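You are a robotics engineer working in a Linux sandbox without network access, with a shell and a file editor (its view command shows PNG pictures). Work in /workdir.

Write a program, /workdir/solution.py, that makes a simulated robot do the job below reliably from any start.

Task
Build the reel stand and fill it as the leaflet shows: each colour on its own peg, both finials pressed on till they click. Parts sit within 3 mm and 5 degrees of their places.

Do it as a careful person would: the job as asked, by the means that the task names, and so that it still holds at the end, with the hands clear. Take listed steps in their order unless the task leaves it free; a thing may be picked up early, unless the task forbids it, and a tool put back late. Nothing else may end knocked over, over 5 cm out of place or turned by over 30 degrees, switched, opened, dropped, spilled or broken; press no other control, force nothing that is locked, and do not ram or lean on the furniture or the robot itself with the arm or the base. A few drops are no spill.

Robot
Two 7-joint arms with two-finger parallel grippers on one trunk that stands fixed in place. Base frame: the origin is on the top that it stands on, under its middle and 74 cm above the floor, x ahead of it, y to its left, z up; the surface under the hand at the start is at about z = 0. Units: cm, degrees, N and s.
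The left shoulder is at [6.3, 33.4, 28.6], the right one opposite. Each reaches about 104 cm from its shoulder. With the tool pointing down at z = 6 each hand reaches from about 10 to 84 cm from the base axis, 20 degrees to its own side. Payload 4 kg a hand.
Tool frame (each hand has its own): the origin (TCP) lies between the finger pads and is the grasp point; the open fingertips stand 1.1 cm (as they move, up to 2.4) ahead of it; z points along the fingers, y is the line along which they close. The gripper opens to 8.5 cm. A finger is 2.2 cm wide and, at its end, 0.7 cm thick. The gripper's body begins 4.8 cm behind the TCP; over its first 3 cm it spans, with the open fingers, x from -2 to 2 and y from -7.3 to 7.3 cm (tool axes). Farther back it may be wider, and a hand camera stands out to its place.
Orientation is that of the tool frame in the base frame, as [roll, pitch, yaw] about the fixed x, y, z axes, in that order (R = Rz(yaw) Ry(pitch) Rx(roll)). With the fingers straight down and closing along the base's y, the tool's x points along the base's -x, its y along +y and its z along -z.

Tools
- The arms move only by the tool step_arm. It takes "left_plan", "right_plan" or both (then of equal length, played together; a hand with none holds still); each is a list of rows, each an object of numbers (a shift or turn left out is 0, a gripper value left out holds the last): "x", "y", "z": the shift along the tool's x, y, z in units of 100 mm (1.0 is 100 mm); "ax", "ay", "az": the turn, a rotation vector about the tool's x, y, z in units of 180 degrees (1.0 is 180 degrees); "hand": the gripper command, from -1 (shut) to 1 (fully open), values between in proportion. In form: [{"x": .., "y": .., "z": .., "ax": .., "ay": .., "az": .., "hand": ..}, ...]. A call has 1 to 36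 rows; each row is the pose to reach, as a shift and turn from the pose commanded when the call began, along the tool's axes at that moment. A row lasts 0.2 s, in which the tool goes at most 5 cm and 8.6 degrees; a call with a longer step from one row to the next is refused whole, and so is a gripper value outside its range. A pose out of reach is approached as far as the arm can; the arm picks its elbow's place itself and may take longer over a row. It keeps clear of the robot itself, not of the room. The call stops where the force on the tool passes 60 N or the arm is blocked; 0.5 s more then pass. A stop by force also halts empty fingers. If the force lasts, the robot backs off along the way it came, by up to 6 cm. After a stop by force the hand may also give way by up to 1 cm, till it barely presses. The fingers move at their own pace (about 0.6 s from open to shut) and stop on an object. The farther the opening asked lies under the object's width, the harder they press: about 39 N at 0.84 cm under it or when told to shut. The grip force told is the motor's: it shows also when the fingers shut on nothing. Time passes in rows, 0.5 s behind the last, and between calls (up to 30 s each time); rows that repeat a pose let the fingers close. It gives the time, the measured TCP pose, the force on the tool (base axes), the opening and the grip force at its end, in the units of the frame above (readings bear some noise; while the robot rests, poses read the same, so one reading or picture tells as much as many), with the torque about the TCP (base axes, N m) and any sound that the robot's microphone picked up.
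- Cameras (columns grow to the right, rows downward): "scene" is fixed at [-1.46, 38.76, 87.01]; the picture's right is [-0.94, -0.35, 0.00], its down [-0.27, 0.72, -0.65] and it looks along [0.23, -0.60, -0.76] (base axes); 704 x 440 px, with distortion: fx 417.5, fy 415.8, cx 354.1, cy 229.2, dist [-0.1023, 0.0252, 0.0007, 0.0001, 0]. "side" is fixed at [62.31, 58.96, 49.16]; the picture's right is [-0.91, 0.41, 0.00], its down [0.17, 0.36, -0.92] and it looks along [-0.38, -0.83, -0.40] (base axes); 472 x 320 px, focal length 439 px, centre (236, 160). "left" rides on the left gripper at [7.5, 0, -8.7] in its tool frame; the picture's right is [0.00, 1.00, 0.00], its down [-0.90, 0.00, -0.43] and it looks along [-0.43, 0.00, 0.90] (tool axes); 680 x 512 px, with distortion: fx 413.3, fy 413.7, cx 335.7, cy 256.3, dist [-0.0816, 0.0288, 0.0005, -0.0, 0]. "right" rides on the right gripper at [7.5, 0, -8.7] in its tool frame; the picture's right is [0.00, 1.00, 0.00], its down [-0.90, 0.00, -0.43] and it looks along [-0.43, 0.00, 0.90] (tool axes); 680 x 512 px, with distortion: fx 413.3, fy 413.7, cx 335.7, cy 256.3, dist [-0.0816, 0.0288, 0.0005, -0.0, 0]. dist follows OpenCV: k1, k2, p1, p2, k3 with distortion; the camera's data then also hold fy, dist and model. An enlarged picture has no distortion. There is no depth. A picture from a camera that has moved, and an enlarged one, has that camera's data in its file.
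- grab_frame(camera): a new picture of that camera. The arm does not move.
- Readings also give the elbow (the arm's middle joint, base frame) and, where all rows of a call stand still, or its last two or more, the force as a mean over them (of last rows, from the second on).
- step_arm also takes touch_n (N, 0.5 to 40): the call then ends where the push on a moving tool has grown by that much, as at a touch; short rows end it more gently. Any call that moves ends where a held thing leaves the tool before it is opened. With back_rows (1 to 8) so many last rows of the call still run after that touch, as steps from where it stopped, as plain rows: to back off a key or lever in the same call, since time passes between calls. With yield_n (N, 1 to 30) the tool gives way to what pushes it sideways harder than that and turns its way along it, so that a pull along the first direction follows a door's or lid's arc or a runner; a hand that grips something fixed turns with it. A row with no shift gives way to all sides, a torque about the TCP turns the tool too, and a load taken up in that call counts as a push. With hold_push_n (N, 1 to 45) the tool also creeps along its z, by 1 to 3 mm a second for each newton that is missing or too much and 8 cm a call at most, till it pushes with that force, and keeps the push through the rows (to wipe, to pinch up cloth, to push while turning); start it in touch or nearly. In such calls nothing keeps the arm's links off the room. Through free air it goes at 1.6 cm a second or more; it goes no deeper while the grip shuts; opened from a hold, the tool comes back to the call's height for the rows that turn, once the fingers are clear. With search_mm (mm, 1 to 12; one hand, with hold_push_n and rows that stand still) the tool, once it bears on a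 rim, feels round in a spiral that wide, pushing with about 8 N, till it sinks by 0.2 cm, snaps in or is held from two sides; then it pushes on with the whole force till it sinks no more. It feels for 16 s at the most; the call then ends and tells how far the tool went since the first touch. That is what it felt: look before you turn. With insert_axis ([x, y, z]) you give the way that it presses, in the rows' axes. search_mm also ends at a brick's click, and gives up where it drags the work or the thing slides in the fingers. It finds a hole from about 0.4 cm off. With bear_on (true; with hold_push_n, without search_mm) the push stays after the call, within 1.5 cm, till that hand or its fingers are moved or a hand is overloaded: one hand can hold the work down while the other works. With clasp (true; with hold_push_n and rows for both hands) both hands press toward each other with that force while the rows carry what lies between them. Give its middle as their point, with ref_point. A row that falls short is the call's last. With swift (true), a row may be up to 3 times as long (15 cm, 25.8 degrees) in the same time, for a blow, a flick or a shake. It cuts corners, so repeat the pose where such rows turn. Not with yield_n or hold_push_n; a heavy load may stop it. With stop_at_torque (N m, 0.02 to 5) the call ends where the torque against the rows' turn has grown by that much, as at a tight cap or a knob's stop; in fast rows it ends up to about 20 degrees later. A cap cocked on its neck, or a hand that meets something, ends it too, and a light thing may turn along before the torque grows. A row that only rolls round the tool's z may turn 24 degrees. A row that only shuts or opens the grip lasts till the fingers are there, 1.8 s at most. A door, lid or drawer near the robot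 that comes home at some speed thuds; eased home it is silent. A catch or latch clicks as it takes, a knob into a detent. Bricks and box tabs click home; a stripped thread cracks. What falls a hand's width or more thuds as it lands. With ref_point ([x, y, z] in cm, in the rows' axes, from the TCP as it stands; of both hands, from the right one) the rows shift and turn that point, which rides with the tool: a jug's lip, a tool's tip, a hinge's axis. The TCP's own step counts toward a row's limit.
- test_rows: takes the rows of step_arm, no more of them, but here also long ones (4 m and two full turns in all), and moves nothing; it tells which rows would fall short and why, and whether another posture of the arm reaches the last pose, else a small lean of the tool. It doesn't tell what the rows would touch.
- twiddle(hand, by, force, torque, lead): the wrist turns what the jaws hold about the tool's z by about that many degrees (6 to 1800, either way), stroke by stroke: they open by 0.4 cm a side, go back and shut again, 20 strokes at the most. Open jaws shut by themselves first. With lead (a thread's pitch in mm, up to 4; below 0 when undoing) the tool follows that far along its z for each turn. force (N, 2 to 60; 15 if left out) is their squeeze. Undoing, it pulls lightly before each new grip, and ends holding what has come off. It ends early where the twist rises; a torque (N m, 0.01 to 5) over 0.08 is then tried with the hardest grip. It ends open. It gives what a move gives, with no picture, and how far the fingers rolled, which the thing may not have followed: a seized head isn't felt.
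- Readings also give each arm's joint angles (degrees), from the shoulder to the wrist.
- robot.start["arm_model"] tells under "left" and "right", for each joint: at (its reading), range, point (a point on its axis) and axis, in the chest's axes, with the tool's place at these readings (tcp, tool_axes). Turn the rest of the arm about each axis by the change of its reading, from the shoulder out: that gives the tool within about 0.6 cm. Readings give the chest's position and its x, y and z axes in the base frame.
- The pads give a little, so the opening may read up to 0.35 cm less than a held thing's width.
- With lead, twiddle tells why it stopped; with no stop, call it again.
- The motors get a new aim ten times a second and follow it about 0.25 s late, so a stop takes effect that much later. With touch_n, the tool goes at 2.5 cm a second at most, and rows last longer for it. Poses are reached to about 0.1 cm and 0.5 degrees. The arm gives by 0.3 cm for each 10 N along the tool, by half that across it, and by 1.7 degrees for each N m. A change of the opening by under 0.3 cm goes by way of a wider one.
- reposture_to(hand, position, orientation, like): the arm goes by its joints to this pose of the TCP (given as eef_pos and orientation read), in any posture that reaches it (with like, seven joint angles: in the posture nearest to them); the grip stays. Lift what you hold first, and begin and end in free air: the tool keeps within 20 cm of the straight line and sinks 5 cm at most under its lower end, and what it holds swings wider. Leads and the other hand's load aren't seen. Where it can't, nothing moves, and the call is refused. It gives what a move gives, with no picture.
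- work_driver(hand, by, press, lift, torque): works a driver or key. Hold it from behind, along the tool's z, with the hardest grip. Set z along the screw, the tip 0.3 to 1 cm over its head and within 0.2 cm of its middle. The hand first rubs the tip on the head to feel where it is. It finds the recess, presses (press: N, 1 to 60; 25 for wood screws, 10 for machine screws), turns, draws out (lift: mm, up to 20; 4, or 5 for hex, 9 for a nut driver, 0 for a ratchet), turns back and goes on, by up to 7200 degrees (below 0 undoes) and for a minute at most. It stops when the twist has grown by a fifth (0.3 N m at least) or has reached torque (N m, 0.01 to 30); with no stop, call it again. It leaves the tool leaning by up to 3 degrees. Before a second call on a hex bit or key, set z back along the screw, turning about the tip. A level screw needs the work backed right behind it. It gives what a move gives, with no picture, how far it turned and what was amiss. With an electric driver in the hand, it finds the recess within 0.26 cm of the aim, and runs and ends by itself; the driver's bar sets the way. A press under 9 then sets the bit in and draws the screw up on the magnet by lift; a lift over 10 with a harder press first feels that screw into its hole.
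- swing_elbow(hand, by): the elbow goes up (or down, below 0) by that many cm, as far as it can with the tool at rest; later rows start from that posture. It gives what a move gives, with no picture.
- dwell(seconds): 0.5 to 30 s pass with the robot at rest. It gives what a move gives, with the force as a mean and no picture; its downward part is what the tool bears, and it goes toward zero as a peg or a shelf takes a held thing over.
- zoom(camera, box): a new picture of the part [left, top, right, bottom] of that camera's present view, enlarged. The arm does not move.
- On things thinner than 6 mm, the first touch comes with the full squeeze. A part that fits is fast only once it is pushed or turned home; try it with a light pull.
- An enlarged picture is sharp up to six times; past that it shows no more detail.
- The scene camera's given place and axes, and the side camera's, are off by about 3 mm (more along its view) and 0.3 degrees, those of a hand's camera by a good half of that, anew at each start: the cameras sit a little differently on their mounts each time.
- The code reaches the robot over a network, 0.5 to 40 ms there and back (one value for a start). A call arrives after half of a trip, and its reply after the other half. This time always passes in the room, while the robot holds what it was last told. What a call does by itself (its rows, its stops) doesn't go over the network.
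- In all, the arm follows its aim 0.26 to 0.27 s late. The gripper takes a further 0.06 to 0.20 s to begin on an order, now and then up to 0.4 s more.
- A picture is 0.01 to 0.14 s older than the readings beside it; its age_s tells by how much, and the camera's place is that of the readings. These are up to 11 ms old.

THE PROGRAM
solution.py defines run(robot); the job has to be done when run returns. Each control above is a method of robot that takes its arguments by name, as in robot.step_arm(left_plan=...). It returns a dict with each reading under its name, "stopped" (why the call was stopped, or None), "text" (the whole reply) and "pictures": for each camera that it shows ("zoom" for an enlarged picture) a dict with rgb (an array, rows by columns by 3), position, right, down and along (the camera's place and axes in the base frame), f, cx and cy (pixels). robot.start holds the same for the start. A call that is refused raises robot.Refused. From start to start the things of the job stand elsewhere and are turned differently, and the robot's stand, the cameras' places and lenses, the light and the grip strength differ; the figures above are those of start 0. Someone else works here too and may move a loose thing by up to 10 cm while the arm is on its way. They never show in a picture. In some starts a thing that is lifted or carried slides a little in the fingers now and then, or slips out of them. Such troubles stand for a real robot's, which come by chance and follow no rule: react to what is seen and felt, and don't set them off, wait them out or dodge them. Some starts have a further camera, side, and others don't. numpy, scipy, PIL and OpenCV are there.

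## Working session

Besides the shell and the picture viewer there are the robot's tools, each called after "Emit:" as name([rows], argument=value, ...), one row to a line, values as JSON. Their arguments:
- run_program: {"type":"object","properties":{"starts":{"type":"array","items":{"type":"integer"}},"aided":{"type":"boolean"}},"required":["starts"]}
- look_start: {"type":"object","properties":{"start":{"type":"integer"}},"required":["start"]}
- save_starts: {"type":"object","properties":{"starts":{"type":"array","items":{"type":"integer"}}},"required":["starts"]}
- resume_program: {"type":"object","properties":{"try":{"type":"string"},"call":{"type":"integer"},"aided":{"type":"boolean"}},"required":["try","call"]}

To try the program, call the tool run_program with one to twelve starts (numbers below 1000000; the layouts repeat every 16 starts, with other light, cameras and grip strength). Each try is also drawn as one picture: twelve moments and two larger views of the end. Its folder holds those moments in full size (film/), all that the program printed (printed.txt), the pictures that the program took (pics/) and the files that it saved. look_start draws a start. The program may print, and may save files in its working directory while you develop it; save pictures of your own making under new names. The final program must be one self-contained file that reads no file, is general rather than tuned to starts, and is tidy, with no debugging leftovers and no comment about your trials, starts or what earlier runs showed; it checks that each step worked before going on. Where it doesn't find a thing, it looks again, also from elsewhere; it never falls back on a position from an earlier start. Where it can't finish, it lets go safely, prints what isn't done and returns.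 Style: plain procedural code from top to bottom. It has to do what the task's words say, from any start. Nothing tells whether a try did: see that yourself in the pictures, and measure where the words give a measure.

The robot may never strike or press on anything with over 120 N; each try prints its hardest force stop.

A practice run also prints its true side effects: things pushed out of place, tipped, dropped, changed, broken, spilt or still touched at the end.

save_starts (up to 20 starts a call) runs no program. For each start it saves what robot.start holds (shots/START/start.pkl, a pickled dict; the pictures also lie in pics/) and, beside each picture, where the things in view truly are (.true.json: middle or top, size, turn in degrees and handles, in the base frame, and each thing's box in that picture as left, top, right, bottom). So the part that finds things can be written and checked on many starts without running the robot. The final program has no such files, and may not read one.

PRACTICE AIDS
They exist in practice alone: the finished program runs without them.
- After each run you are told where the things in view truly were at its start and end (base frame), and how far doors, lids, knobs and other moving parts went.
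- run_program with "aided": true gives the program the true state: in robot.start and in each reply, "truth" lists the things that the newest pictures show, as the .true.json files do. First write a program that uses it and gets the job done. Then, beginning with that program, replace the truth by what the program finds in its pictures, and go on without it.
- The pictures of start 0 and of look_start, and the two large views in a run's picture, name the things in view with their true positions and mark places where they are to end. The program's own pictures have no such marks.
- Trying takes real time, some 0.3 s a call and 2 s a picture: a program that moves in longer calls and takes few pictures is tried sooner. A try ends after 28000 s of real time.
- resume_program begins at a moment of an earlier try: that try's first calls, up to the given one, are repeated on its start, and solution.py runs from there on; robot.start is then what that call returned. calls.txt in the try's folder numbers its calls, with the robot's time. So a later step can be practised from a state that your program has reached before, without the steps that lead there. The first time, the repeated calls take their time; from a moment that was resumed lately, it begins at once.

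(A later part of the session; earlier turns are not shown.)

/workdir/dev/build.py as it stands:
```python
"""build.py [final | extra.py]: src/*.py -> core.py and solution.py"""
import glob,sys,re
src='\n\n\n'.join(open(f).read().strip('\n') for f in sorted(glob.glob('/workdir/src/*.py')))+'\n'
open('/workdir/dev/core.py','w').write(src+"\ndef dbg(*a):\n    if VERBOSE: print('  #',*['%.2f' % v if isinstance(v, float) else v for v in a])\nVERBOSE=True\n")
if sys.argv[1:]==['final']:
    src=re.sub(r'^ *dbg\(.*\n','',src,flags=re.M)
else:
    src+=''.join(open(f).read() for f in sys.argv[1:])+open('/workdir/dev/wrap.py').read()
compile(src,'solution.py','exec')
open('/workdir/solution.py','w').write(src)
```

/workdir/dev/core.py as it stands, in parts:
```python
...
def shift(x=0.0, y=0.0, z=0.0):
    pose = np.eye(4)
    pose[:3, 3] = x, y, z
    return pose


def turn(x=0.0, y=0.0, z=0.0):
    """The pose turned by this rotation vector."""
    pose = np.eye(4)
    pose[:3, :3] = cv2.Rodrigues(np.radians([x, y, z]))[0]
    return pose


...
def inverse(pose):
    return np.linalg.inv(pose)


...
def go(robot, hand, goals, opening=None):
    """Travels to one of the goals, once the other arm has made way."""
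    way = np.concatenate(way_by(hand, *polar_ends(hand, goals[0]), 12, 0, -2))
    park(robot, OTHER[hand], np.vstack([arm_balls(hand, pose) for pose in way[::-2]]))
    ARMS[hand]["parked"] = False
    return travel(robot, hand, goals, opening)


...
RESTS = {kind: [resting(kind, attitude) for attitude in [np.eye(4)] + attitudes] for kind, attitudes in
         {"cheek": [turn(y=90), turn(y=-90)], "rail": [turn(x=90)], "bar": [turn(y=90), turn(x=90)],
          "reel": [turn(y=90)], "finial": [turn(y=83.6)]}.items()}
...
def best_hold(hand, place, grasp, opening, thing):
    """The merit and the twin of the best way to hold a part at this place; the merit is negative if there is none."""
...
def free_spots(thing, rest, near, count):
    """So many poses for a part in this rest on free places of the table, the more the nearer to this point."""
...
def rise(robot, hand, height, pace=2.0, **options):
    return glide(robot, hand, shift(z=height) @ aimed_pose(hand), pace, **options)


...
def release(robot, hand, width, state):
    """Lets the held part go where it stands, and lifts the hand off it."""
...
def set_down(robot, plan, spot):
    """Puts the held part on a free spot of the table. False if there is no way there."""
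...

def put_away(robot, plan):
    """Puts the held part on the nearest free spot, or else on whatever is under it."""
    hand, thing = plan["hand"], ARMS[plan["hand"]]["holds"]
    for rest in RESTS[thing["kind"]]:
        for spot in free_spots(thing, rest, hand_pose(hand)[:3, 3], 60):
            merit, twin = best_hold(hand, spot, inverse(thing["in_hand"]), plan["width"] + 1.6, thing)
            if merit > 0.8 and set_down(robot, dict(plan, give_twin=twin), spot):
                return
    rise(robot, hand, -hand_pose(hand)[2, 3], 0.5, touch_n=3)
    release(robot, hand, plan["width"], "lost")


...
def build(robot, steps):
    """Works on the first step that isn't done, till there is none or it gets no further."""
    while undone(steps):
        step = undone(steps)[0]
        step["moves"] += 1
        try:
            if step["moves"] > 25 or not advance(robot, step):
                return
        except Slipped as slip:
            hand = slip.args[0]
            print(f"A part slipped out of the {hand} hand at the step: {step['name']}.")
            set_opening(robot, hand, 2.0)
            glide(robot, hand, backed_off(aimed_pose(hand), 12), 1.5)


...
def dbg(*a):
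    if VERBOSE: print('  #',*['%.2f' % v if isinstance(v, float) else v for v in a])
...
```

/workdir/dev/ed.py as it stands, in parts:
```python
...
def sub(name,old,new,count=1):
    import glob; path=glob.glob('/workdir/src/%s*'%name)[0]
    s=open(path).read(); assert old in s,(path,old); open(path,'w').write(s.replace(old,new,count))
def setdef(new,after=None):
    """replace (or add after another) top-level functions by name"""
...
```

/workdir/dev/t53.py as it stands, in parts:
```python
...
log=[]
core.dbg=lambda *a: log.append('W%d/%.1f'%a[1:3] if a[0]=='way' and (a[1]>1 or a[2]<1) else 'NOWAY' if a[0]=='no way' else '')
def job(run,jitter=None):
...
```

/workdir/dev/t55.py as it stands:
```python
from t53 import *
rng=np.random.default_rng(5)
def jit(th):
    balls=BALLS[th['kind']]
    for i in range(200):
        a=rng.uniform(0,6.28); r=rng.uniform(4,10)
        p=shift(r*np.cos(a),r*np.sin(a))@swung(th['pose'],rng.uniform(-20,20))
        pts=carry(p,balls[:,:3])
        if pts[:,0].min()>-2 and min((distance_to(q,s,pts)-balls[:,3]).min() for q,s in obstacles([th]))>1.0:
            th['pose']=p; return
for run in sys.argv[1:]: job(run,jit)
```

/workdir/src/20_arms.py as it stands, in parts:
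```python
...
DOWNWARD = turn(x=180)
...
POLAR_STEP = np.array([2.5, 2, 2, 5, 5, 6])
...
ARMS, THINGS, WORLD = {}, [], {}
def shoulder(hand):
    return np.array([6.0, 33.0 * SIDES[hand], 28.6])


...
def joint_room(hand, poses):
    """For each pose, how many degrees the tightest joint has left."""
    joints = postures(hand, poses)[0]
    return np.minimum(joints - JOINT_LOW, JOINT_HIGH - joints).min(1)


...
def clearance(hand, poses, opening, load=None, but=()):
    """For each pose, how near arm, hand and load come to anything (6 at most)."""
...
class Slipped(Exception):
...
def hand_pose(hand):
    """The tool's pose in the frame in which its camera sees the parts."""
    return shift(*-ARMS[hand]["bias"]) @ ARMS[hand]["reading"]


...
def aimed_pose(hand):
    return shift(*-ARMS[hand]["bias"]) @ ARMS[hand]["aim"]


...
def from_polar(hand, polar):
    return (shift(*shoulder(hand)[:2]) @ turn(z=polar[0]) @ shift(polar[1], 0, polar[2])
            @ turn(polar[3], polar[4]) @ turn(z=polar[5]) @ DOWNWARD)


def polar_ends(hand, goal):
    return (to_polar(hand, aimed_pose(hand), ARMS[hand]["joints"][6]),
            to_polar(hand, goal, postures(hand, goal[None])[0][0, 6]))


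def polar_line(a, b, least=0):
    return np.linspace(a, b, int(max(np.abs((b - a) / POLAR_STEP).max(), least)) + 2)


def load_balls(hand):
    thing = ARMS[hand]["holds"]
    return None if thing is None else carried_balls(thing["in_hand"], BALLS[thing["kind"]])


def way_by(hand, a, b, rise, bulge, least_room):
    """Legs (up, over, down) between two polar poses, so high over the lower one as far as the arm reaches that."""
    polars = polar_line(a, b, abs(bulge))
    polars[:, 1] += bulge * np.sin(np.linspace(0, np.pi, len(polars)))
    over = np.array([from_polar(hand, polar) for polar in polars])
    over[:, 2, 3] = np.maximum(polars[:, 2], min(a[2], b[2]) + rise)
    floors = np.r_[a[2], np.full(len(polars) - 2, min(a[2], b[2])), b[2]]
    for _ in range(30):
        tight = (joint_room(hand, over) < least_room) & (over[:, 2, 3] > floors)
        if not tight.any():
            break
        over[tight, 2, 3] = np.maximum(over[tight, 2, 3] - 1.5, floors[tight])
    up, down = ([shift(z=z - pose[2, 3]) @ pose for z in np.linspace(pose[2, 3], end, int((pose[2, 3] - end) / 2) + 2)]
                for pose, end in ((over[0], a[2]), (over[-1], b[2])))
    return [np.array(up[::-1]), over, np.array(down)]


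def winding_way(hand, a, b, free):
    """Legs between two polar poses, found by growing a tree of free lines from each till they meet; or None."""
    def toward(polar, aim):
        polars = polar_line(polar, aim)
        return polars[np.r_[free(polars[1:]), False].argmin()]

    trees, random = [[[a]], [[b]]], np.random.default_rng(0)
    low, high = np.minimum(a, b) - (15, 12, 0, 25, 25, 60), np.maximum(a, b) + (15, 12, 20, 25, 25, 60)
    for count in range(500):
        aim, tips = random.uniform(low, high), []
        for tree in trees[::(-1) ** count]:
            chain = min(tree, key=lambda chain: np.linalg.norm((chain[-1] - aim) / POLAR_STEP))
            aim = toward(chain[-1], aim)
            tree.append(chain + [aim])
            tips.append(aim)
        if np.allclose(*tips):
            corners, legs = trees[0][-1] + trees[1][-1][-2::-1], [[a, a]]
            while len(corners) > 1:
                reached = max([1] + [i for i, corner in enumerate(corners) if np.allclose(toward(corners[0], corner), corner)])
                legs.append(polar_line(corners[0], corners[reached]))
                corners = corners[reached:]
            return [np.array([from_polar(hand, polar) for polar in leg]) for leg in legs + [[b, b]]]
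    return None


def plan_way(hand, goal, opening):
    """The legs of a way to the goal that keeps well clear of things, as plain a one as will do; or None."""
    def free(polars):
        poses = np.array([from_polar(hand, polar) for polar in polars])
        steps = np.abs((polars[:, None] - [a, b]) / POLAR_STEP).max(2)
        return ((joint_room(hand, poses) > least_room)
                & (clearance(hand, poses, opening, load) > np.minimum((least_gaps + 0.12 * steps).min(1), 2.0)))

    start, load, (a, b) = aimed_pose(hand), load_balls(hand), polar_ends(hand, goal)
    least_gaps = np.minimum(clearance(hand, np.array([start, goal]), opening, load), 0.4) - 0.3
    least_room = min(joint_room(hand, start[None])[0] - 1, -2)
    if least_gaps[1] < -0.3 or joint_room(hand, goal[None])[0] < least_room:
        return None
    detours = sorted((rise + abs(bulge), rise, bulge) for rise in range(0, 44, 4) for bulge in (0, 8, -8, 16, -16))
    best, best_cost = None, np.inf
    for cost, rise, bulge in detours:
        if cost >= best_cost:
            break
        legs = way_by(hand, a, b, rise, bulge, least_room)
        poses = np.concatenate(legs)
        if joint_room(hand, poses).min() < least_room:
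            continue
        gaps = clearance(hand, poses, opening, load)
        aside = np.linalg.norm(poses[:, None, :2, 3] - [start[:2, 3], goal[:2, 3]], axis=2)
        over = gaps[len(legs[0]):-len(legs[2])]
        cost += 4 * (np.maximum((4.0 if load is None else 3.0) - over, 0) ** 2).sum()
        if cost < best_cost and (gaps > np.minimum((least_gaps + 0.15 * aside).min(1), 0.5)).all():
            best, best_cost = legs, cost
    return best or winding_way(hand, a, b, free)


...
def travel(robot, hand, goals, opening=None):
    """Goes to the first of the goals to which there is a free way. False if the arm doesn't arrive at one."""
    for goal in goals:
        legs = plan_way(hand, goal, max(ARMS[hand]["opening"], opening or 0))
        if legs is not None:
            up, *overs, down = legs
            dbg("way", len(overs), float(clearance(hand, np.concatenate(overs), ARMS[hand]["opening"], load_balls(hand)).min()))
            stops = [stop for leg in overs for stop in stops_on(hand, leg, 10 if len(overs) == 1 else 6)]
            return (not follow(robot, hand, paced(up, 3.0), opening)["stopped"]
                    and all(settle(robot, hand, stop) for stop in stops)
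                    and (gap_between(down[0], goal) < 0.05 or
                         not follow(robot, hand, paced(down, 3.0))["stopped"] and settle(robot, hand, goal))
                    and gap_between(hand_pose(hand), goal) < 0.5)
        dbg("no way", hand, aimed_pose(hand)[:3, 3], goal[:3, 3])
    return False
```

```bash
cd /workdir/dev && cat ed.py | head -40 && grep -n "from_polar\|way_by" ../src/*.py && cat > e1.py <<'E'
from ed import *
setdef('''def from_polar(hand, polars):
    return np.array([shift(*shoulder(hand)[:2]) @ turn(z=swing) @ shift(out, 0, z) @ turn(*tilt) @ turn(z=spin) @ DOWNWARD
                     for swing, out, z, *tilt, spin in polars])
''')
setdef('''def way_by(hand, a, b, rise, bulge, least_room):
    """Polar legs (up, over, down) from a to b, so high over the lower one as far as the arm reaches that."""
    over, low = polar_line(a, b, abs(bulge)), min(a[2], b[2])
    over[:, 1] += bulge * np.sin(np.linspace(0, np.pi, len(over)))
    over[:, 2] = np.maximum(over[:, 2], low + rise)
    floors = np.r_[a[2], np.full(len(over) - 2, low), b[2]]
    for _ in range(30):
        tight = (joint_room(hand, from_polar(hand, over)) < least_room) & (over[:, 2] > floors)
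        if not tight.any():
            break
        over[tight, 2] = np.maximum(over[tight, 2] - 1.5, floors[tight])
    return [polar_line(a, over[0]), over, polar_line(over[-1], b)]
''')
setdef('''def winding_way(a, b, hints, free):
    """Polar legs from a to b, or None. A tree of free lines grows from each, around the hints, till the two meet."""
    def toward(polar, aim):
        polars = polar_line(polar, aim)
        return polars[np.r_[free(polars[1:]), False].argmin()]

    trees, random = [[[a]], [[b]]], np.random.default_rng(0)
    for count in range(800):
        aim, tips = random.normal(random.choice(hints), random.choice((0, 1, 3, 6)) * POLAR_STEP), []
        for tree in trees[::(-1) ** count]:
            chain = min(tree, key=lambda chain: np.linalg.norm((chain[-1] - aim) / POLAR_STEP))
            aim = toward(chain[-1], aim)
            tree.append(chain + [aim])
            tips.append(aim)
        if np.allclose(*tips):
            dbg("met", count)
            corners, legs = trees[0][-1] + trees[1][-1][-2::-1], [polar_line(a, a)]
            while len(corners) > 1:
                reached = max([1] + [i for i, corner in enumerate(corners) if np.allclose(toward(corners[0], corner), corner)])
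                legs.append(polar_line(corners[0], corners[reached]))
                corners = corners[reached:]
            return legs + [polar_line(b, b)]
    return None
''')
sub('20','poses = np.array([from_polar(hand, polar) for polar in polars])\n        steps','poses = from_polar(hand, polars)\n        steps')
sub('20','best, best_cost = None, np.inf\n','best, best_cost, tried = None, np.inf, []\n')
sub('20','        poses = np.concatenate(legs)\n','        poses = from_polar(hand, np.concatenate(legs))\n        tried += legs\n')
sub('20','    return best or winding_way(hand, a, b, free)\n','    return [from_polar(hand, leg) for leg in best or winding_way(a, b, np.concatenate(tried), free)]\n')
sub('20','            return legs + [polar_line(b, b)]\n    return None','            return legs + [polar_line(b, b)]\n    return []')
sub('20','"""Polar legs from a to b, or None. A tree','"""Polar legs from a to b, if any. A tree')
sub('20','as plain a one as will do; or None."""','as plain a one as will do; empty if there is none."""')
sub('20','[0] < least_room:\n        return None','[0] < least_room:\n        return []')
sub('20','if legs is not None:','if legs:')
sub('50','way = np.concatenate(way_by(hand, *polar_ends(hand, goals[0]), 12, 0, -2))','way = from_polar(hand, np.concatenate(way_by(hand, *polar_ends(hand, goals[0]), 12, 0, -2)))')
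E
python3 e1.py && cd .. && python3 dev/build.py && cd dev && sed -i "s/else 'NOWAY' if a\[0\]=='no way' else '')/else 'NOWAY' if a[0]=='no way' else 'met%d'%a[1] if a[0]=='met' else '')/" t53.py && OMP_NUM_THREADS=1 timeout 570 python3 t53.py 017_start123 017_start124 017_start122
```

```text
import re
def sub(name,old,new,count=1):
    import glob; path=glob.glob('/workdir/src/%s*'%name)[0]
    s=open(path).read(); assert old in s,(path,old); open(path,'w').write(s.replace(old,new,count))
def setdef(new,after=None):
    """replace (or add after another) top-level functions by name"""
    import glob
    for block in re.split(r'\n\n\n(?=def )',new.strip('\n')):
        name=re.match(r'def (\w+)',block).group(1); done=False
        for target,keep in ((name,False),(after,True)):
            for path in sorted(glob.glob('/workdir/src/*.py')):
                s=open(path).read(); m=re.search(r'^def %s\(.*?(?=\n\n\n|\n*\Z)'%target,s,re.S|re.M)
                if m and not done:
                    open(path,'w').write(s[:m.start()]+(m.group(0)+'\n\n\n' if keep else '')+block+s[m.end():]); done=True
        assert done,name
        after=name
def deldef(name):
    import glob
    for path in sorted(glob.glob('/workdir/src/*.py')):
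        s=open(path).read(); t=re.sub(r'^def %s\(.*?(\n\n\n|\n*\Z)'%name,'',s,flags=re.S|re.M)
        if t!=s: open(path,'w').write(t); return
    assert 0,name
../src/20_arms.py:260:def from_polar(hand, polar):
../src/20_arms.py:279:def way_by(hand, a, b, rise, bulge, least_room):
../src/20_arms.py:283:    over = np.array([from_polar(hand, polar) for polar in polars])
../src/20_arms.py:317:            return [np.array([from_polar(hand, polar) for polar in leg]) for leg in legs + [[b, b]]]
../src/20_arms.py:324:        poses = np.array([from_polar(hand, polar) for polar in polars])
../src/20_arms.py:339:        legs = way_by(hand, a, b, rise, bulge, least_room)
../src/50_survey.py:31:    way = np.concatenate(way_by(hand, *polar_ends(hand, goals[0]), 12, 0, -2))
017_start123 28s red: W1/1.0 | orange: W1/0.6 W1/0.6 | blue: NOWAY met97 W5/1.5
017_start124 13s bottom rail: met14 W3/0.6 | top rail: met2 W2/0.7 | brown: W1/0.8
017_start122 10s 
```

```bash
cd /workdir/dev && cat > t56.py <<'E'
from t53 import *
import inspect
src=inspect.getsource(core.winding_way)
def variant(sc,seed):
    s=src.replace("(0, 1, 3, 6)",str(sc)).replace("rng(0)","rng(%d)"%seed).replace('dbg("met", count)','print(count,end=" ")').replace('range(800)','range(500)')
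    d=dict(core.__dict__); exec(s,d); return d['winding_way']
orig=core.winding_way
n=[0]
def spy(a,b,hints,free):
    print(a,b)
    hf=hints[np.concatenate([free(hints[i:i+500]) for i in range(0,len(hints),500)])]; print(len(hints),len(hf))
    for sc,h in (((0,1,3,6),hints),((0,1,3,6),hf),((0,1,2,4),hf),((0,0,3),hf)):
        t=time.time()
        for seed in range(4):
            if not variant(sc,seed)(a,b,h,free): print('-',end=' ')
        print('   ',sc,h is hf,'%.1fs'%(time.time()-t),flush=True)
    n[0]+=1
    if n[0]>4: sys.exit()
    return []
core.winding_way=spy
job('017_start123')
E
OMP_NUM_THREADS=1 timeout 570 python3 t56.py
```

```text
[-115.58   11.62   10.45   27.34   23.42  -49.42] [ 62.59  40.04  18.95 -31.59  17.27  61.33]
5005 2750
- - 210 -     (0, 1, 3, 6) False 28.0s
- - 446 -     (0, 1, 3, 6) True 33.1s
- - - -     (0, 1, 2, 4) True 33.0s
- - - -     (0, 0, 3) True 33.4s
[-114.68   11.47    9.65   27.7    22.99  -50.32] [ 62.3   39.92  18.15 -31.68  17.11  61.63]
4960 2693
97 - 177 -     (0, 1, 3, 6) False 20.8s
269 - 392 -     (0, 1, 3, 6) True 27.3s
268 - 428 -     (0, 1, 2, 4) True 29.2s
- - 428 -     (0, 0, 3) True 32.4s
[-116.44   11.78   11.15   26.99   23.83  -48.56] [ 62.89  40.15  19.65 -31.5   17.43  61.04]
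4995 2778
269 189 392 -     (0, 1, 3, 6) False 22.3s
- - - -     (0, 1, 3, 6) True 35.0s
- - - -     (0, 1, 2, 4) True 36.3s
- - - -     (0, 0, 3) True 36.1s
[-117.6    11.99   10.49   30.91   28.43  -47.4 ] [ 63.29  40.31  18.99 -36.6   20.59  60.64]
5005 2637
- - - -     (0, 1, 3, 6) False 31.9s
- - - -     (0, 1, 3, 6) True 31.9s
- - - -     (0, 1, 2, 4) True 29.4s
- - - -     (0, 0, 3) True 27.5s
[-115.44   11.6     9.47   36.53   31.13  -49.56] [-25.59  23.12   9.47 -31.23  36.45  40.59]
3195 1383
- 291 - -     (0, 1, 3, 6) False 22.7s
- - 492 99     (0, 1, 3, 6) True 21.3s
```

```bash
cd /workdir/dev && sed -i 's/for sc,h in .*/for sc,h in [(eval(x),hints) for x in sys.argv[1:]]:/' t56.py && (OMP_NUM_THREADS=1 timeout 570 python3 t56.py "(0,2,5,12)" "(0,10)" > /tmp/a.txt &  OMP_NUM_THREADS=1 timeout 570 python3 t56.py "(1,4,8)" "(2,6)" > /tmp/b.txt; wait; grep ' (' /tmp/a.txt /tmp/b.txt)
```

```text
/tmp/a.txt:83 354 197 274     (0, 2, 5, 12) False 13.7s
/tmp/a.txt:83 255 392 -     (0, 10) False 17.6s
/tmp/a.txt:97 252 177 392     (0, 2, 5, 12) False 14.0s
/tmp/a.txt:207 287 176 308     (0, 10) False 14.8s
/tmp/a.txt:97 269 230 189     (0, 2, 5, 12) False 12.5s
/tmp/a.txt:91 130 71 -     (0, 10) False 12.1s
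/tmp/a.txt:- 298 256 -     (0, 2, 5, 12) False 22.5s
/tmp/a.txt:- 218 197 392     (0, 10) False 19.8s
/tmp/a.txt:335 170 210 -     (0, 2, 5, 12) False 16.4s
/tmp/a.txt:367 125 252 394     (0, 10) False 15.2s
/tmp/b.txt:- 245 471 298     (1, 4, 8) False 21.4s
/tmp/b.txt:96 296 198 211     (2, 6) False 12.2s
/tmp/b.txt:97 412 188 372     (1, 4, 8) False 15.9s
/tmp/b.txt:103 290 383 -     (2, 6) False 18.3s
/tmp/b.txt:104 322 133 115     (1, 4, 8) False 10.8s
/tmp/b.txt:97 189 476 179     (2, 6) False 14.8s
/tmp/b.txt:- - 444 276     (1, 4, 8) False 25.4s
/tmp/b.txt:- 165 - 499     (2, 6) False 24.1s
/tmp/b.txt:335 236 273 -     (1, 4, 8) False 17.4s
/tmp/b.txt:335 354 492 -     (2, 6) False 21.0s
```

```bash
cd /workdir/dev && cat > e1.py <<'E'
from ed import *
sub('20','(0, 1, 3, 6)','(0, 2, 6, 12)')
sub('80','step["moves"] > 25','step["moves"] > 36')
setdef('''def put_away(robot, plan):
    """Puts the held part on a near free spot, or else on whatever is under it."""
    hand, thing = plan["hand"], ARMS[plan["hand"]]["holds"]
    holds = [(spot, *best_hold(hand, spot, inverse(thing["in_hand"]), plan["width"] + 1.6, thing))
             for rest in RESTS[thing["kind"]] for spot in free_spots(thing, rest, hand_pose(hand)[:3, 3], 60)]
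    for spot, _, twin in [hold for hold in holds if hold[1] > 0.8][:6]:
        if set_down(robot, dict(plan, give_twin=twin), spot):
            return
    rise(robot, hand, -hand_pose(hand)[2, 3], 0.5, touch_n=3)
    release(robot, hand, plan["width"], "lost")
''')
E
python3 e1.py && cd .. && python3 dev/build.py && cd dev && export OMP_NUM_THREADS=1 && (python3 t53.py 016_start11{2,3,4,5,6,7,8,9} > /tmp/a.txt 2>&1 & python3 t53.py 017_start12{0,1,2,3,4,5,6,7} > /tmp/b.txt 2>&1; wait; cat /tmp/a.txt /tmp/b.txt); cat tr.py
```

```text
016_start112 5s 
016_start113 5s 
016_start114 7s brown: W1/0.8 W1/0.8 | right finial: W1/1.0 W1/1.0
016_start115 8s purple: W1/0.3
016_start116 6s red: W1/0.8
016_start117 8s purple: W1/0.9 | black: W1/0.8 | top bar: W1/0.8
016_start118 5s 
016_start119 4s 
017_start120 8s red: W1/0.5
017_start121 6s red: W1/0.6 W1/0.6
017_start122 8s 
017_start123 13s red: W1/1.0 | orange: W1/0.6 W1/0.6 | blue: met139 W4/1.8
017_start124 11s bottom rail: met13 W2/0.3 | top rail: met6 W2/0.6 | brown: W1/0.8
017_start125 7s right finial: W1/0.7
017_start126 9s purple: W1/0.2 | pink: W1/0.7 met9 W4/0.6
017_start127 7s 
"""tr.py run [from [to]] [-c] [-j] : compact trace"""
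import sys,re,glob
a=[x for x in sys.argv[1:] if not x.startswith('-')]; only='-c' in sys.argv; J='-j' in sys.argv
lo=int(a[1]) if len(a)>1 else 0; hi=int(a[2]) if len(a)>2 else 1e9; n=0
for l in open('/workdir/runs/%s/trace.txt'%a[0]):
    l=l.rstrip()
    m=re.match(r'(\d+) ',l)
    if m: n=int(m.group(1))
    if not lo<=n<=hi: continue
    k=re.match(r'(.*) (J\[[^\]]*\]) (.*?) ?(\[[\'"].*)?$',l+' ')
    extra=''
    if k:
        extra=(k.group(4) or k.group(3)).strip()
        extra=re.sub(r'stopped in row \d+ \(\w+ hand\): ','STOP ',extra)
        extra=re.sub(r'; the commanded pose (now lies.*?tool got|is now the measured one)','',extra).replace('STOP the force on the tool changed by as much as was asked','TOUCH')
        extra=re.sub(r"'hardest press[^']*', 'stops so far: \d+'",'',extra).replace('[]','')
        l=k.group(1)+(' '+k.group(2) if J else '')+' '+extra
    if m and ('grab_frame' in l or 'look/call' in l) and not extra: continue
    if m and only and extra in('','["TOUCH"]') and 'REFUSED' not in l: continue
    l=l.replace('/follow','').replace('/call','').replace('do_step/','').replace(', ',' '); l=re.sub(r' +',' ',l).replace('[ ','[').replace(' ]',']')
    print((l if m else '%d'%n+l)[:300])
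```

```bash
cd /workdir/dev && grep -n "STEP\|slipped\|seated\|home" ../runs/017_start121/printed.txt | head -30; ls ../runs/017_start121
```

```text
1:A part slipped out of the right hand at the step: left cheek.
2:A part slipped out of the right hand at the step: left cheek.
calls.txt
film
film.png
log.pkl
pics
printed.txt
solution.py
states.pkl
trace.txt
```

```bash
cd /workdir/dev && cat > t57.py <<'E'
from t53 import *
orig=core.plan_way
def spy(hand,goal,opening):
    st=aimed_pose(hand)
    r=orig(hand,goal,opening)
    if r:
        g=[clearance(hand,P,opening,load_balls(hand)) for P in r]
        if np.concatenate(g[1:-1]).min()<0.65: print(hand,st[:3,3].round(0),goal[:3,3].round(0),' | '.join(' '.join('%.1f'%x if x<3 else '.' for x in y) for y in g))
    return r
core.plan_way=spy
for r in sys.argv[1:]: job(r)
E
OMP_NUM_THREADS=1 python3 t57.py 016_start115 017_start120 017_start124 017_start126
```

```text
left [11. 63. 43.] [ 17. -35.  14.] . . | . . . . . . . . . . . . . . . . . . . . . . . . . . . . . . . . . . . . . . . . . . . . . . . . . . . . . . . . . . . . . . . . . 0.3 | 0.3 0.3 0.3 0.3 0.3 0.3 1.0 1.5 1.7 1.7
016_start115 8s purple: W1/0.3
left [29.  5. 20.] [ 19. -37.  14.] . . | . . . . . . . . . . . . . . . . . 1.8 0.5 | 0.5 0.5
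017_start120 9s red: W1/0.5
right [22. 29.  8.] [19. 13. 15.] 0.9 0.9 | 0.9 0.3 0.4 0.5 0.7 0.8 1.3 2.1 1.4 2.0 2.4 2.8 . | . . . 2.9 2.7 2.5 2.4 2.3 2.4 2.6 . . . . . . . . . | . .
left [27. 37.  8.] [29.  8. 20.] 1.6 1.6 | 1.6 1.8 2.0 2.2 2.5 2.7 3.0 . 1.8 1.3 | 1.3 1.9 2.6 . . . . 2.8 2.6 2.4 2.2 1.9 1.8 1.8 1.8 1.8 1.6 0.6 1.5 | 1.5 1.5
017_start124 12s bottom rail: met13 W2/0.3 | top rail: met6 W2/0.6 | brown: W1/0.8
left [ 25. -44.  10.] [21.  7. 18.] 2.1 1.7 1.6 1.6 1.6 1.3 0.6 0.2 | 0.2 2.0 . 2.9 . . . . . . . . . . . . . . 2.9 2.8 2.8 2.8 2.8 2.9 . . | . 2.9 2.3
left [ 17. -45.  11.] [16.  6. 19.] 2.6 2.6 | 2.6 1.8 1.3 0.6 | 0.6 0.6 1.1 1.4 1.7 1.8 2.1 2.8 . . . . . . . 2.3 1.7 0.9 | 0.9 1.3 2.4 . . . . . . . . . . . . . . . . | . . . . . . . . . . . . . . . . 1.9 2.3 | 2.3 2.3
017_start126 10s purple: W1/0.2 | pink: W1/0.7 met9 W4/0.6
```

```bash
cd /workdir/dev && python3 tr.py 017_start121 0 420 -c | grep -v "found\|wall" | head -90
```

```text
93 # calibration [0.03 -0.04 0.09] [0.01 -0.2 0.42] [-0. -0.01 0.01] [-0.05 -0.04 -0.1] 1.00
93 # calibration [-0.03 0.04 -0.09] [0.04 0.07 0.2] [-0.04 0.02 -0.] [0.1 0.17 -0.12] 1.00
93 # calibration [0.03 -0.04 0.08] [0.01 -0.19 0.42] [0. 0. -0.] [-0.04 -0.05 -0.08] 0.94
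93 # calibration [-0.03 0.04 -0.12] [0.04 0.07 0.2] [-0. 0. -0.] [0.12 0.16 -0.14] 0.94
93 # STEP left cheek right ('right' 0) [29.19 -16.23] None
111 # gripped cheek 1.00 54
125 # load [-0.04 0. 0.19 -0.01 4.64 0.13] 0.38 True 0.73 96 0
125 # stand [0.03 -0.04 -0.02] -0.01 [0.01 0. 0.01 0.03] 1.00 108
125 # carrier [-0. 0.] -0.00 1.00 108
129 # load [-0.02 0. 0.05 -0. 0.71 -0.1] 0.65 True 0.72 96 0
129 # stand [0. 0. 0.01] -0.05 [0.01 0.02 0.02 0.09] 0.98 32
136 # load [-0. -0. 0.01 -0.05 -0.57 0.08] 0.52 True 0.68 96 0
136 # left 0.26 0.45 False
139 # load [0. 0. 0. -0. -0. 0.] 0.67 False 0.67 95 0
139 # left 0.14 0.39 False
143 # stand [0. 0.02 -0.01] -0.16 [0. 0.01 0.01 0.02] 0.83 326
143 # seated left cheek [-0.02 0.15 0.38] [1.75 -0.09 0.] 0.61 [0.01 0.17 0.] 0.96 215
192 # stand [-0.06 0.04 -0.] 0.17 [0.01 0.01 0.02 0.04] 0.80 295
192 # STEP shift cheek right ('right' 0) [18.33 2. 1.49] [-0. 0.05 1.] [12.33 8. 0.] [0. 0. 1.]
211 # gripped cheek 0.81 54
221 # load [0.01 -0.01 0.06 0.03 0.6 0.1] 0.68 True 0.75 84 0
228 # STEP left cheek right ('right' 0) [12.25 8.04] None
238 # gripped cheek 0.98 54
275 # stand [-0.02 -0.01 -0.02] 0.00 [0.01 0.01 0.02 0.04] 1.00 229
275 # STEP left cheek right ('right' 0) [12.07 9.29] None
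300 # gripped cheek 1.00 54
303 t578 <genexpr>/settle r p[13.3 8.25 21.48] F[-0.6 -0.4 0.2] w1.32 g2 ['heard: thud']
304 t579 <genexpr>/settle r p[13.39 8.12 21.5] F[0.3 0.8 0.1] w0.00 g23 ['stopped (right hand): the held thing left the tool']
340 # stand [0.03 0.03 0.01] -0.00 [0.01 0.01 0.03 0.04] 1.00 201
340 # STEP shift cheek left ('left' 20) [17.2 17.97 2.06] [-0.68 -0.18 0.71] [50.2 17.97 0.] [0. 0. 1.]
355 # gripped cheek 0.88 108
368 # load [-0.02 0. 0.02 -0.11 0.01 -0.21] 0.74 True 0.80 174 0
375 # STEP left cheek left ('left' 0) [50.16 17.95] None
386 # gripped cheek 0.98 54
394 # load [-0. 0. -0. 0. 0. -0.] 0.72 False 0.72 93 0
394 # stand [0.01 -0.06 -0.] -0.04 [0.01 0. 0.01 0.03] 1.00 105
394 # carrier [-0. -0.] -0.00 1.00 105
398 # load [-0. 0. -0. 0. 0. -0.] 0.78 False 0.78 93 0
398 # stand [-0.01 0.02 0.] 0.10 [0.01 0.03 0.02 0.09] 1.00 25
405 # load [-0. 0. -0. 0. -0. -0.] 0.78 False 0.78 93 0
405 # left 0.04 0.04 False
409 # stand [0.01 0.02 0.06] -0.20 [0. 0. 0.01 0.02] 0.97 328
409 # seated left cheek [-0. -0. 0.05] [-0.05 0. 0.] 0.05 [0.03 0.24 0.] 0.93 203
409 # STEP right cheek left ('left' 0) [32.83 -11.91] None
```

```bash
cd /workdir/dev && cat > e1.py <<'E'
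from ed import *
sub('20','''A tree of free lines grows from each, around the hints, till the two meet."""
    def toward(polar, aim):
        polars = polar_line(polar, aim)
        return polars[np.r_[free(polars[1:]), False].argmin()]
''','''A tree of free lines grows from each, around the hints, till the two meet.

    The longer that takes, the less room is asked for.
    """
    def toward(polar, aim):
        polars = polar_line(polar, aim)
        return polars[np.r_[free(polars[1:], 1 - count / 1600), False].argmin()]
''')
sub('20','''    def free(polars):
        poses = from_polar(hand, polars)
        steps = np.abs((polars[:, None] - [a, b]) / POLAR_STEP).max(2)
        return ((joint_room(hand, poses) > least_room)
                & (clearance(hand, poses, opening, load) > np.minimum((least_gaps + 0.12 * steps).min(1), 2.0)))
''','''    def free(polars, care):
        poses, steps = from_polar(hand, polars), np.abs((polars[:, None] - [a, b]) / POLAR_STEP).max(2)
        needed = care * np.minimum((end_gaps + 0.1 * steps).min(1), 2.3) - 0.3
        return (joint_room(hand, poses) > least_room) & (clearance(hand, poses, opening, load) > needed)
''')
sub('20','''    least_gaps = np.minimum(clearance(hand, np.array([start, goal]), opening, load), 0.4) - 0.3
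    least_room = min(joint_room(hand, start[None])[0] - 1, -2)
    if least_gaps[1] < -0.3 or''','''    end_gaps = clearance(hand, np.array([start, goal]), opening, load)
    least_gaps, least_room = np.minimum(end_gaps, 0.4) - 0.3, min(joint_room(hand, start[None])[0] - 1, -2)
    if end_gaps[1] < 0 or''')
E
python3 e1.py && cd .. && python3 dev/build.py && cd dev && export OMP_NUM_THREADS=1 && (python3 t57.py 017_start12{3,4,6} > /tmp/a.txt 2>&1 & python3 t55.py 017_start12{0,1,2,3,4,5,6,7} > /tmp/b.txt 2>&1; wait; cat /tmp/a.txt /tmp/b.txt)
```

```text
left [30.  6. 24.] [11. -9. 13.] . . | . . . . . . . . . . . . 2.9 2.2 1.5 0.6 | 0.6 0.7 0.7 0.6
left [11. -9.  9.] [30.  2. 20.] 0.5 0.5 0.6 0.6 0.7 0.6 | 0.6 2.0 . . . . . . 2.7 2.7 . 2.3 2.3 2.7 | 2.7 2.7
017_start123 17s red: W1/1.0 | orange: W1/0.6 W1/0.6 | blue: met154 W5/1.9
017_start124 15s bottom rail: met13 W3/0.9 | top rail: met14 W3/1.5 | brown: W1/0.8
left [ 25. -44.  10.] [21.  7. 18.] 2.1 1.7 1.6 1.6 1.6 1.3 0.6 0.2 | 0.2 2.0 . 2.9 . . . . . . . . . . . . . . 2.9 2.8 2.8 2.8 2.8 2.9 . . | . 2.9 2.3
017_start126 13s purple: W1/0.2 | pink: W1/0.7 met35 W4/2.0
017_start120 10s red: NOWAY NOWAY | black: W1/0.7 | right finial: W1/1.0
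017_start121 6s 
017_start122 13s pink: met25 W2/1.1 W1/0.6 | white: W1/0.4 W1/0.7
017_start123 21s orange: W1/1.0 W1/1.0 | blue: met203 W6/1.4 | pink: W1/0.7 | brown: W1/0.9 | black: W1/0.8 | right finial: W1/0.7 W1/0.7
017_start124 15s bottom rail: met13 W3/0.9 | middle rail: W1/0.9 W1/0.9 | orange: W1/0.7 | purple: W1/0.8 | brown: NOWAY W1/0.7
017_start125 11s orange: W1/1.0 | green: W1/0.5 W1/0.7 | grey: met22 W3/0.6 met23 W4/0.6 | right finial: W1/0.7
017_start126 6s 
017_start127 9s 
```

Emit:
run_program(starts=[139,140,142,138])

```text
start 139: the program ran to its end; ended at 1515 s after 1030 calls; force stops 0; side effects: none; picture: runs/018_start139/film.png
truly, at the start (base frame, cm): reel stand base middle [26.1, -0.5, 0.9], turned -86.0 degrees; stepped cheek middle [23.1, -18.0, 8.4], turned -92.0 degrees; stepped cheek middle [25.5, -21.7, 8.4], turned -90.0 degrees; peg rail middle [27.8, 18.2, 2.2], turned 6.0 degrees; peg rail middle [28.0, 25.6, 2.2], turned 0.0 degrees; peg rail middle [30.0, 32.3, 2.2], turned 4.0 degrees; white thread reel middle [41.9, -21.0, 2.2], turned 149.0 degrees; grey thread reel middle [41.5, -29.0, 2.2], turned -144.0 degrees; brown thread reel middle [27.3, -50.2, 2.2], turned 67.0 degrees; black thread reel middle [7.9, -15.6, 2.2], turned 6.0 degrees; teal thread reel middle [26.6, -31.8, 2.2], turned -53.0 degrees; blue thread reel middle [2.0, -43.2, 2.2], turned -80.0 degrees; purple thread reel middle [32.6, -26.8, 2.2], turned 28.0 degrees; pink thread reel middle [2.7, -18.0, 2.2], turned 164.0 degrees; red thread reel middle [12.3, -24.6, 2.2], turned -43.0 degrees; orange thread reel middle [10.6, -8.9, 2.2], turned -59.0 degrees
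truly, at the end (base frame, cm): reel stand base middle [26.1, -0.5, 0.9], turned -86.0 degrees; stepped cheek middle [25.4, 9.9, 9.4], turned -86.0 degrees; stepped cheek middle [26.8, -11.0, 9.4], turned -86.0 degrees; peg rail middle [30.1, -0.3, 10.8], turned 94.0 degrees; peg rail middle [25.1, -0.7, 8.3], turned -86.0 degrees; peg rail middle [20.2, -1.0, 5.8], turned -86.0 degrees; white thread reel middle [19.7, 5.9, 7.0], turned 162.0 degrees; grey thread reel middle [20.0, 1.4, 7.0], turned -110.0 degrees; brown thread reel middle [20.3, -3.3, 7.0], turned 175.0 degrees; black thread reel middle [20.6, -7.8, 7.0], turned 85.0 degrees; teal thread reel middle [24.6, 6.1, 9.5], turned -4.0 degrees; blue thread reel middle [25.0, 1.6, 9.5], turned -152.0 degrees; purple thread reel middle [25.3, -3.0, 9.5], turned -59.0 degrees; pink thread reel middle [25.6, -7.6, 9.5], turned -116.0 degrees; red thread reel middle [29.6, 6.5, 12.0], turned -159.0 degrees; orange thread reel middle [29.9, 1.9, 12.0], turned -25.0 degrees
A part slipped out of the left hand at the step: right cheek.
The reel stand is built and filled.
real 1121 s, cpu 162 s

start 140: the program ran to its end; ended at 1381 s after 971 calls; force stops 0; side effects: none; picture: runs/018_start140/film.png
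truly, at the start (base frame, cm): reel stand base middle [24.9, 10.9, 0.9], turned -86.0 degrees; stepped cheek middle [27.2, -6.0, 8.4], turned -89.0 degrees; stepped cheek middle [28.0, -11.0, 8.4], turned -82.0 degrees; peg rail middle [24.2, 29.1, 2.2], turned 2.0 degrees; peg rail middle [23.8, 37.4, 2.2], turned -1.0 degrees; peg rail middle [26.4, 45.3, 2.2], turned 167.0 degrees; white thread reel middle [10.3, -6.0, 2.2], turned -114.0 degrees; grey thread reel middle [28.5, -23.0, 2.2], turned 94.0 degrees; brown thread reel middle [21.7, -36.5, 2.2], turned -2.0 degrees; black thread reel middle [5.3, 10.9, 2.2], turned 155.0 degrees; teal thread reel middle [28.0, -28.1, 2.2], turned -27.0 degrees; blue thread reel middle [44.3, -12.4, 2.2], turned -110.0 degrees; purple thread reel middle [35.9, -32.3, 2.2], turned -2.0 degrees; pink thread reel middle [34.4, -17.3, 2.2], turned 158.0 degrees; red thread reel middle [24.9, -17.2, 2.2], turned -166.0 degrees; orange thread reel middle [0.2, -22.2, 2.2], turned -52.0 degrees
truly, at the end (base frame, cm): reel stand base middle [24.9, 10.9, 0.9], turned -86.0 degrees; stepped cheek middle [24.2, 21.3, 9.4], turned -86.0 degrees; stepped cheek middle [25.6, 0.4, 9.4], turned -86.0 degrees; peg rail middle [19.0, 10.4, 5.8], turned -86.0 degrees; peg rail middle [28.9, 11.1, 10.8], turned -86.0 degrees; peg rail middle [24.0, 10.7, 8.3], turned 94.0 degrees; white thread reel middle [18.6, 17.3, 7.0], turned -80.0 degrees; grey thread reel middle [18.8, 12.7, 7.0], turned 24.0 degrees; brown thread reel middle [19.1, 8.1, 7.0], turned 167.0 degrees; black thread reel middle [19.5, 3.6, 7.0], turned -80.0 degrees; teal thread reel middle [23.5, 17.6, 9.5], turned 37.0 degrees; blue thread reel middle [23.8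, 13.1, 9.5], turned -31.0 degrees; purple thread reel middle [24.1, 8.4, 9.5], turned 92.0 degrees; pink thread reel middle [24.5, 3.9, 9.5], turned -95.0 degrees; red thread reel middle [28.4, 18.0, 12.0], turned -87.0 degrees; orange thread reel middle [28.8, 13.4, 12.0], turned 162.0 degrees
The reel stand is built and filled.
real 1034 s, cpu 111 s

start 142: the program ran to its end; ended at 1273 s after 914 calls; force stops 0; side effects: none; picture: runs/018_start142/film.png
truly, at the start (base frame, cm): reel stand base middle [22.8, 6.6, 0.9], turned -164.0 degrees; stepped cheek middle [19.3, -11.5, 8.4], turned -86.0 degrees; stepped cheek middle [30.5, -16.7, 8.4], turned -90.0 degrees; peg rail middle [34.9, 25.3, 2.2], turned 0.0 degrees; peg rail middle [27.7, 32.2, 2.2], turned 0.0 degrees; peg rail middle [30.9, 44.7, 2.2], turned -164.0 degrees; white thread reel middle [26.7, -27.2, 2.2], turned 125.0 degrees; grey thread reel middle [55.3, -33.2, 2.2], turned -81.0 degrees; brown thread reel middle [35.5, -10.3, 2.2], turned 29.0 degrees; black thread reel middle [34.9, -21.2, 2.2], turned 43.0 degrees; teal thread reel middle [46.2, -48.3, 2.2], turned -40.0 degrees; blue thread reel middle [47.1, -22.2, 2.2], turned -35.0 degrees; purple thread reel middle [24.5, -44.4, 2.2], turned -68.0 degrees; pink thread reel middle [16.9, -45.5, 2.2], turned -144.0 degrees; red thread reel middle [43.1, -34.3, 2.2], turned -57.0 degrees; orange thread reel middle [42.4, -27.9, 2.2], turned -7.0 degrees
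truly, at the end (base frame, cm): reel stand base middle [22.8, 6.6, 0.9], turned -164.0 degrees; stepped cheek middle [12.8, 3.7, 9.4], turned -164.0 degrees; stepped cheek middle [32.9, 9.6, 9.4], turned -164.0 degrees; peg rail middle [21.1, 12.4, 5.8], turned 16.0 degrees; peg rail middle [22.5, 7.6, 8.3], turned 16.0 degrees; peg rail middle [24.0, 2.8, 10.8], turned -164.0 degrees; white thread reel middle [27.7, 14.4, 7.0], turned -159.0 degrees; grey thread reel middle [23.3, 13.1, 7.0], turned -4.0 degrees; brown thread reel middle [19.0, 11.8, 7.0], turned 75.0 degrees; black thread reel middle [14.5, 10.5, 7.0], turned 180.0 degrees; teal thread reel middle [29.2, 9.5, 9.5], turned -9.0 degrees; blue thread reel middle [24.8, 8.3, 9.5], turned 87.0 degrees; purple thread reel middle [20.3, 7.0, 9.5], turned -7.0 degrees; pink thread reel middle [15.8, 5.7, 9.5], turned -83.0 degrees; red thread reel middle [30.7, 4.7, 12.0], turned -41.0 degrees; orange thread reel middle [26.3, 3.4, 12.0], turned 56.0 degrees
The reel stand is built and filled.
real 955 s, cpu 103 s

start 138: the program ran to its end; ended at 1276 s after 908 calls; force stops 0; side effects: none; picture: runs/018_start138/film.png
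truly, at the start (base frame, cm): reel stand base middle [34.9, 17.1, 0.9], turned -85.0 degrees; stepped cheek middle [26.3, -0.9, 8.4], turned -104.0 degrees; stepped cheek middle [27.5, -10.8, 8.4], turned -115.0 degrees; peg rail middle [36.1, 34.1, 2.2], turned -2.0 degrees; peg rail middle [39.2, 56.0, 2.2], turned 5.0 degrees; peg rail middle [22.2, 42.7, 2.2], turned -169.0 degrees; white thread reel middle [10.0, -22.3, 2.2], turned 65.0 degrees; grey thread reel middle [6.5, -12.8, 2.2], turned -135.0 degrees; brown thread reel middle [38.8, -27.0, 2.2], turned -7.0 degrees; black thread reel middle [43.0, -16.7, 2.2], turned -117.0 degrees; teal thread reel middle [44.5, -32.5, 2.2], turned -6.0 degrees; blue thread reel middle [52.6, -16.7, 2.2], turned -94.0 degrees; purple thread reel middle [33.8, -25.3, 2.2], turned 178.0 degrees; pink thread reel middle [6.5, 10.3, 2.2], turned 127.0 degrees; red thread reel middle [18.9, 10.1, 2.2], turned -25.0 degrees; orange thread reel middle [65.5, -18.8, 2.2], turned -70.0 degrees
truly, at the end (base frame, cm): reel stand base middle [34.9, 17.1, 0.9], turned -85.0 degrees; stepped cheek middle [34.0, 27.6, 9.4], turned -85.0 degrees; stepped cheek middle [35.8, 6.7, 9.4], turned -85.0 degrees; peg rail middle [38.8, 17.5, 10.8], turned -85.0 degrees; peg rail middle [29.0, 16.6, 5.8], turned -85.0 degrees; peg rail middle [33.9, 17.1, 8.3], turned 95.0 degrees; white thread reel middle [28.4, 23.5, 7.0], turned 10.0 degrees; grey thread reel middle [28.9, 19.0, 7.0], turned 94.0 degrees; brown thread reel middle [29.2, 14.4, 7.0], turned 28.0 degrees; black thread reel middle [29.6, 9.7, 7.0], turned 172.0 degrees; teal thread reel middle [33.4, 23.9, 9.5], turned 104.0 degrees; blue thread reel middle [33.8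, 19.4, 9.5], turned -15.0 degrees; purple thread reel middle [34.2, 14.8, 9.5], turned -177.0 degrees; pink thread reel middle [34.5, 10.2, 9.5], turned 27.0 degrees; red thread reel middle [38.3, 24.4, 12.0], turned -95.0 degrees; orange thread reel middle [38.6, 19.9, 12.0], turned 54.0 degrees
The reel stand is built and filled.
real 976 s, cpu 110 s
```

```bash
cd /workdir/dev && cat fin.py && python3 fin.py 018_start138 018_start139 018_start140 018_start142; python3 st.py 018_start138 018_start139 018_start140 018_start142
```

```text
"""fin.py runs...: the stand in the two best of the last three pictures, turned so that its front is down"""
from sv import *
import sys,glob,json
from PIL import Image
ims=[]
for run in sys.argv[1:]:
    L,S=read(run),states(run); calls=[n for n,t in sorted(S) if not t][-3:]; V=[restore(L,S,n)[0] for n in calls]; P=stand_pose()
    V.sort(key=lambda v: carry(inverse(P),v['camera'][:3,3])[1])
    for v in V[:1]:
        eye=v['camera'][:3,3]; c=carry(P,[0,1,9]); z=unit(c-eye); x=unit(P[:3,0]-z*(P[:3,0]@z)); y=np.cross(z,x); f=np.linalg.norm(c-eye)*11.5
        u,w=np.meshgrid(np.arange(400)-200,np.arange(340)-170); pts=eye+(u[...,None]*x+w[...,None]*y)/f+z
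        im=cv2.remap(v['rgb'],project(v,pts).astype(np.float32),None,cv2.INTER_CUBIC); cv2.putText(im,run.split('start')[1],(4,18),0,.6,(255,255,0),2); ims.append(im)
save('/workdir/view/p.png',montage(ims,4))
== 018_start138
 o o o o o o o o o
356 yellow ree l0: L0.51>0.61(0.15,3)@382 <3.20 3.24> feel L0.33>0.70(0.13,1)@395 <0.03 0.06> S0.06/0.91/130
842 right fin l0: L0.73>0.77(0.01,2)@865 <-0.05 -0.05 click> S-0.16/0.95/60 o o o
== 018_start139
 o o o o o o o o o
135 right che l0: SLIP@170 o o o f:che0.77
653 purple ree r1: L0.20>0.81(0.33,1)@679 <0.12 0.12> S-0.05/0.94/123
911 left fin r1: L0.62>0.75(0.09,13)@945 <-0.20 -0.18 click> S-0.33/0.93/58
949 right fin r6: L0.66>0.74(0.26,3)@973 <-0.05 -0.05 click> S-0.08/1.00/57 o o o
== 018_start140
 o o o o o o o o o
133 right che r0: <0.02 0.02> S0.31/0.86/196
581 pink ree l0: ?ree0.02 f:ree0.70
844 left fin r0: L0.79>0.86(0.01,3)@869 L0.71>0.83(0.07,3)@873 L0.76>0.80(0.06,5)@878 <-0.13 -0.13 click> S-0.24/0.93/58
882 right fin l0: L0.76>0.83(0.04,2)@926 L0.74>0.79(0.03,2)@930 L0.67>0.83(0.02,5)@935 <0.01 0.01 click> S-0.22/0.93/60 o o o
== 018_start142
 o o o o o o o o o
829 right fin l0: <-0.09 -0.09 click> S-0.20/0.83/60 o o o
```

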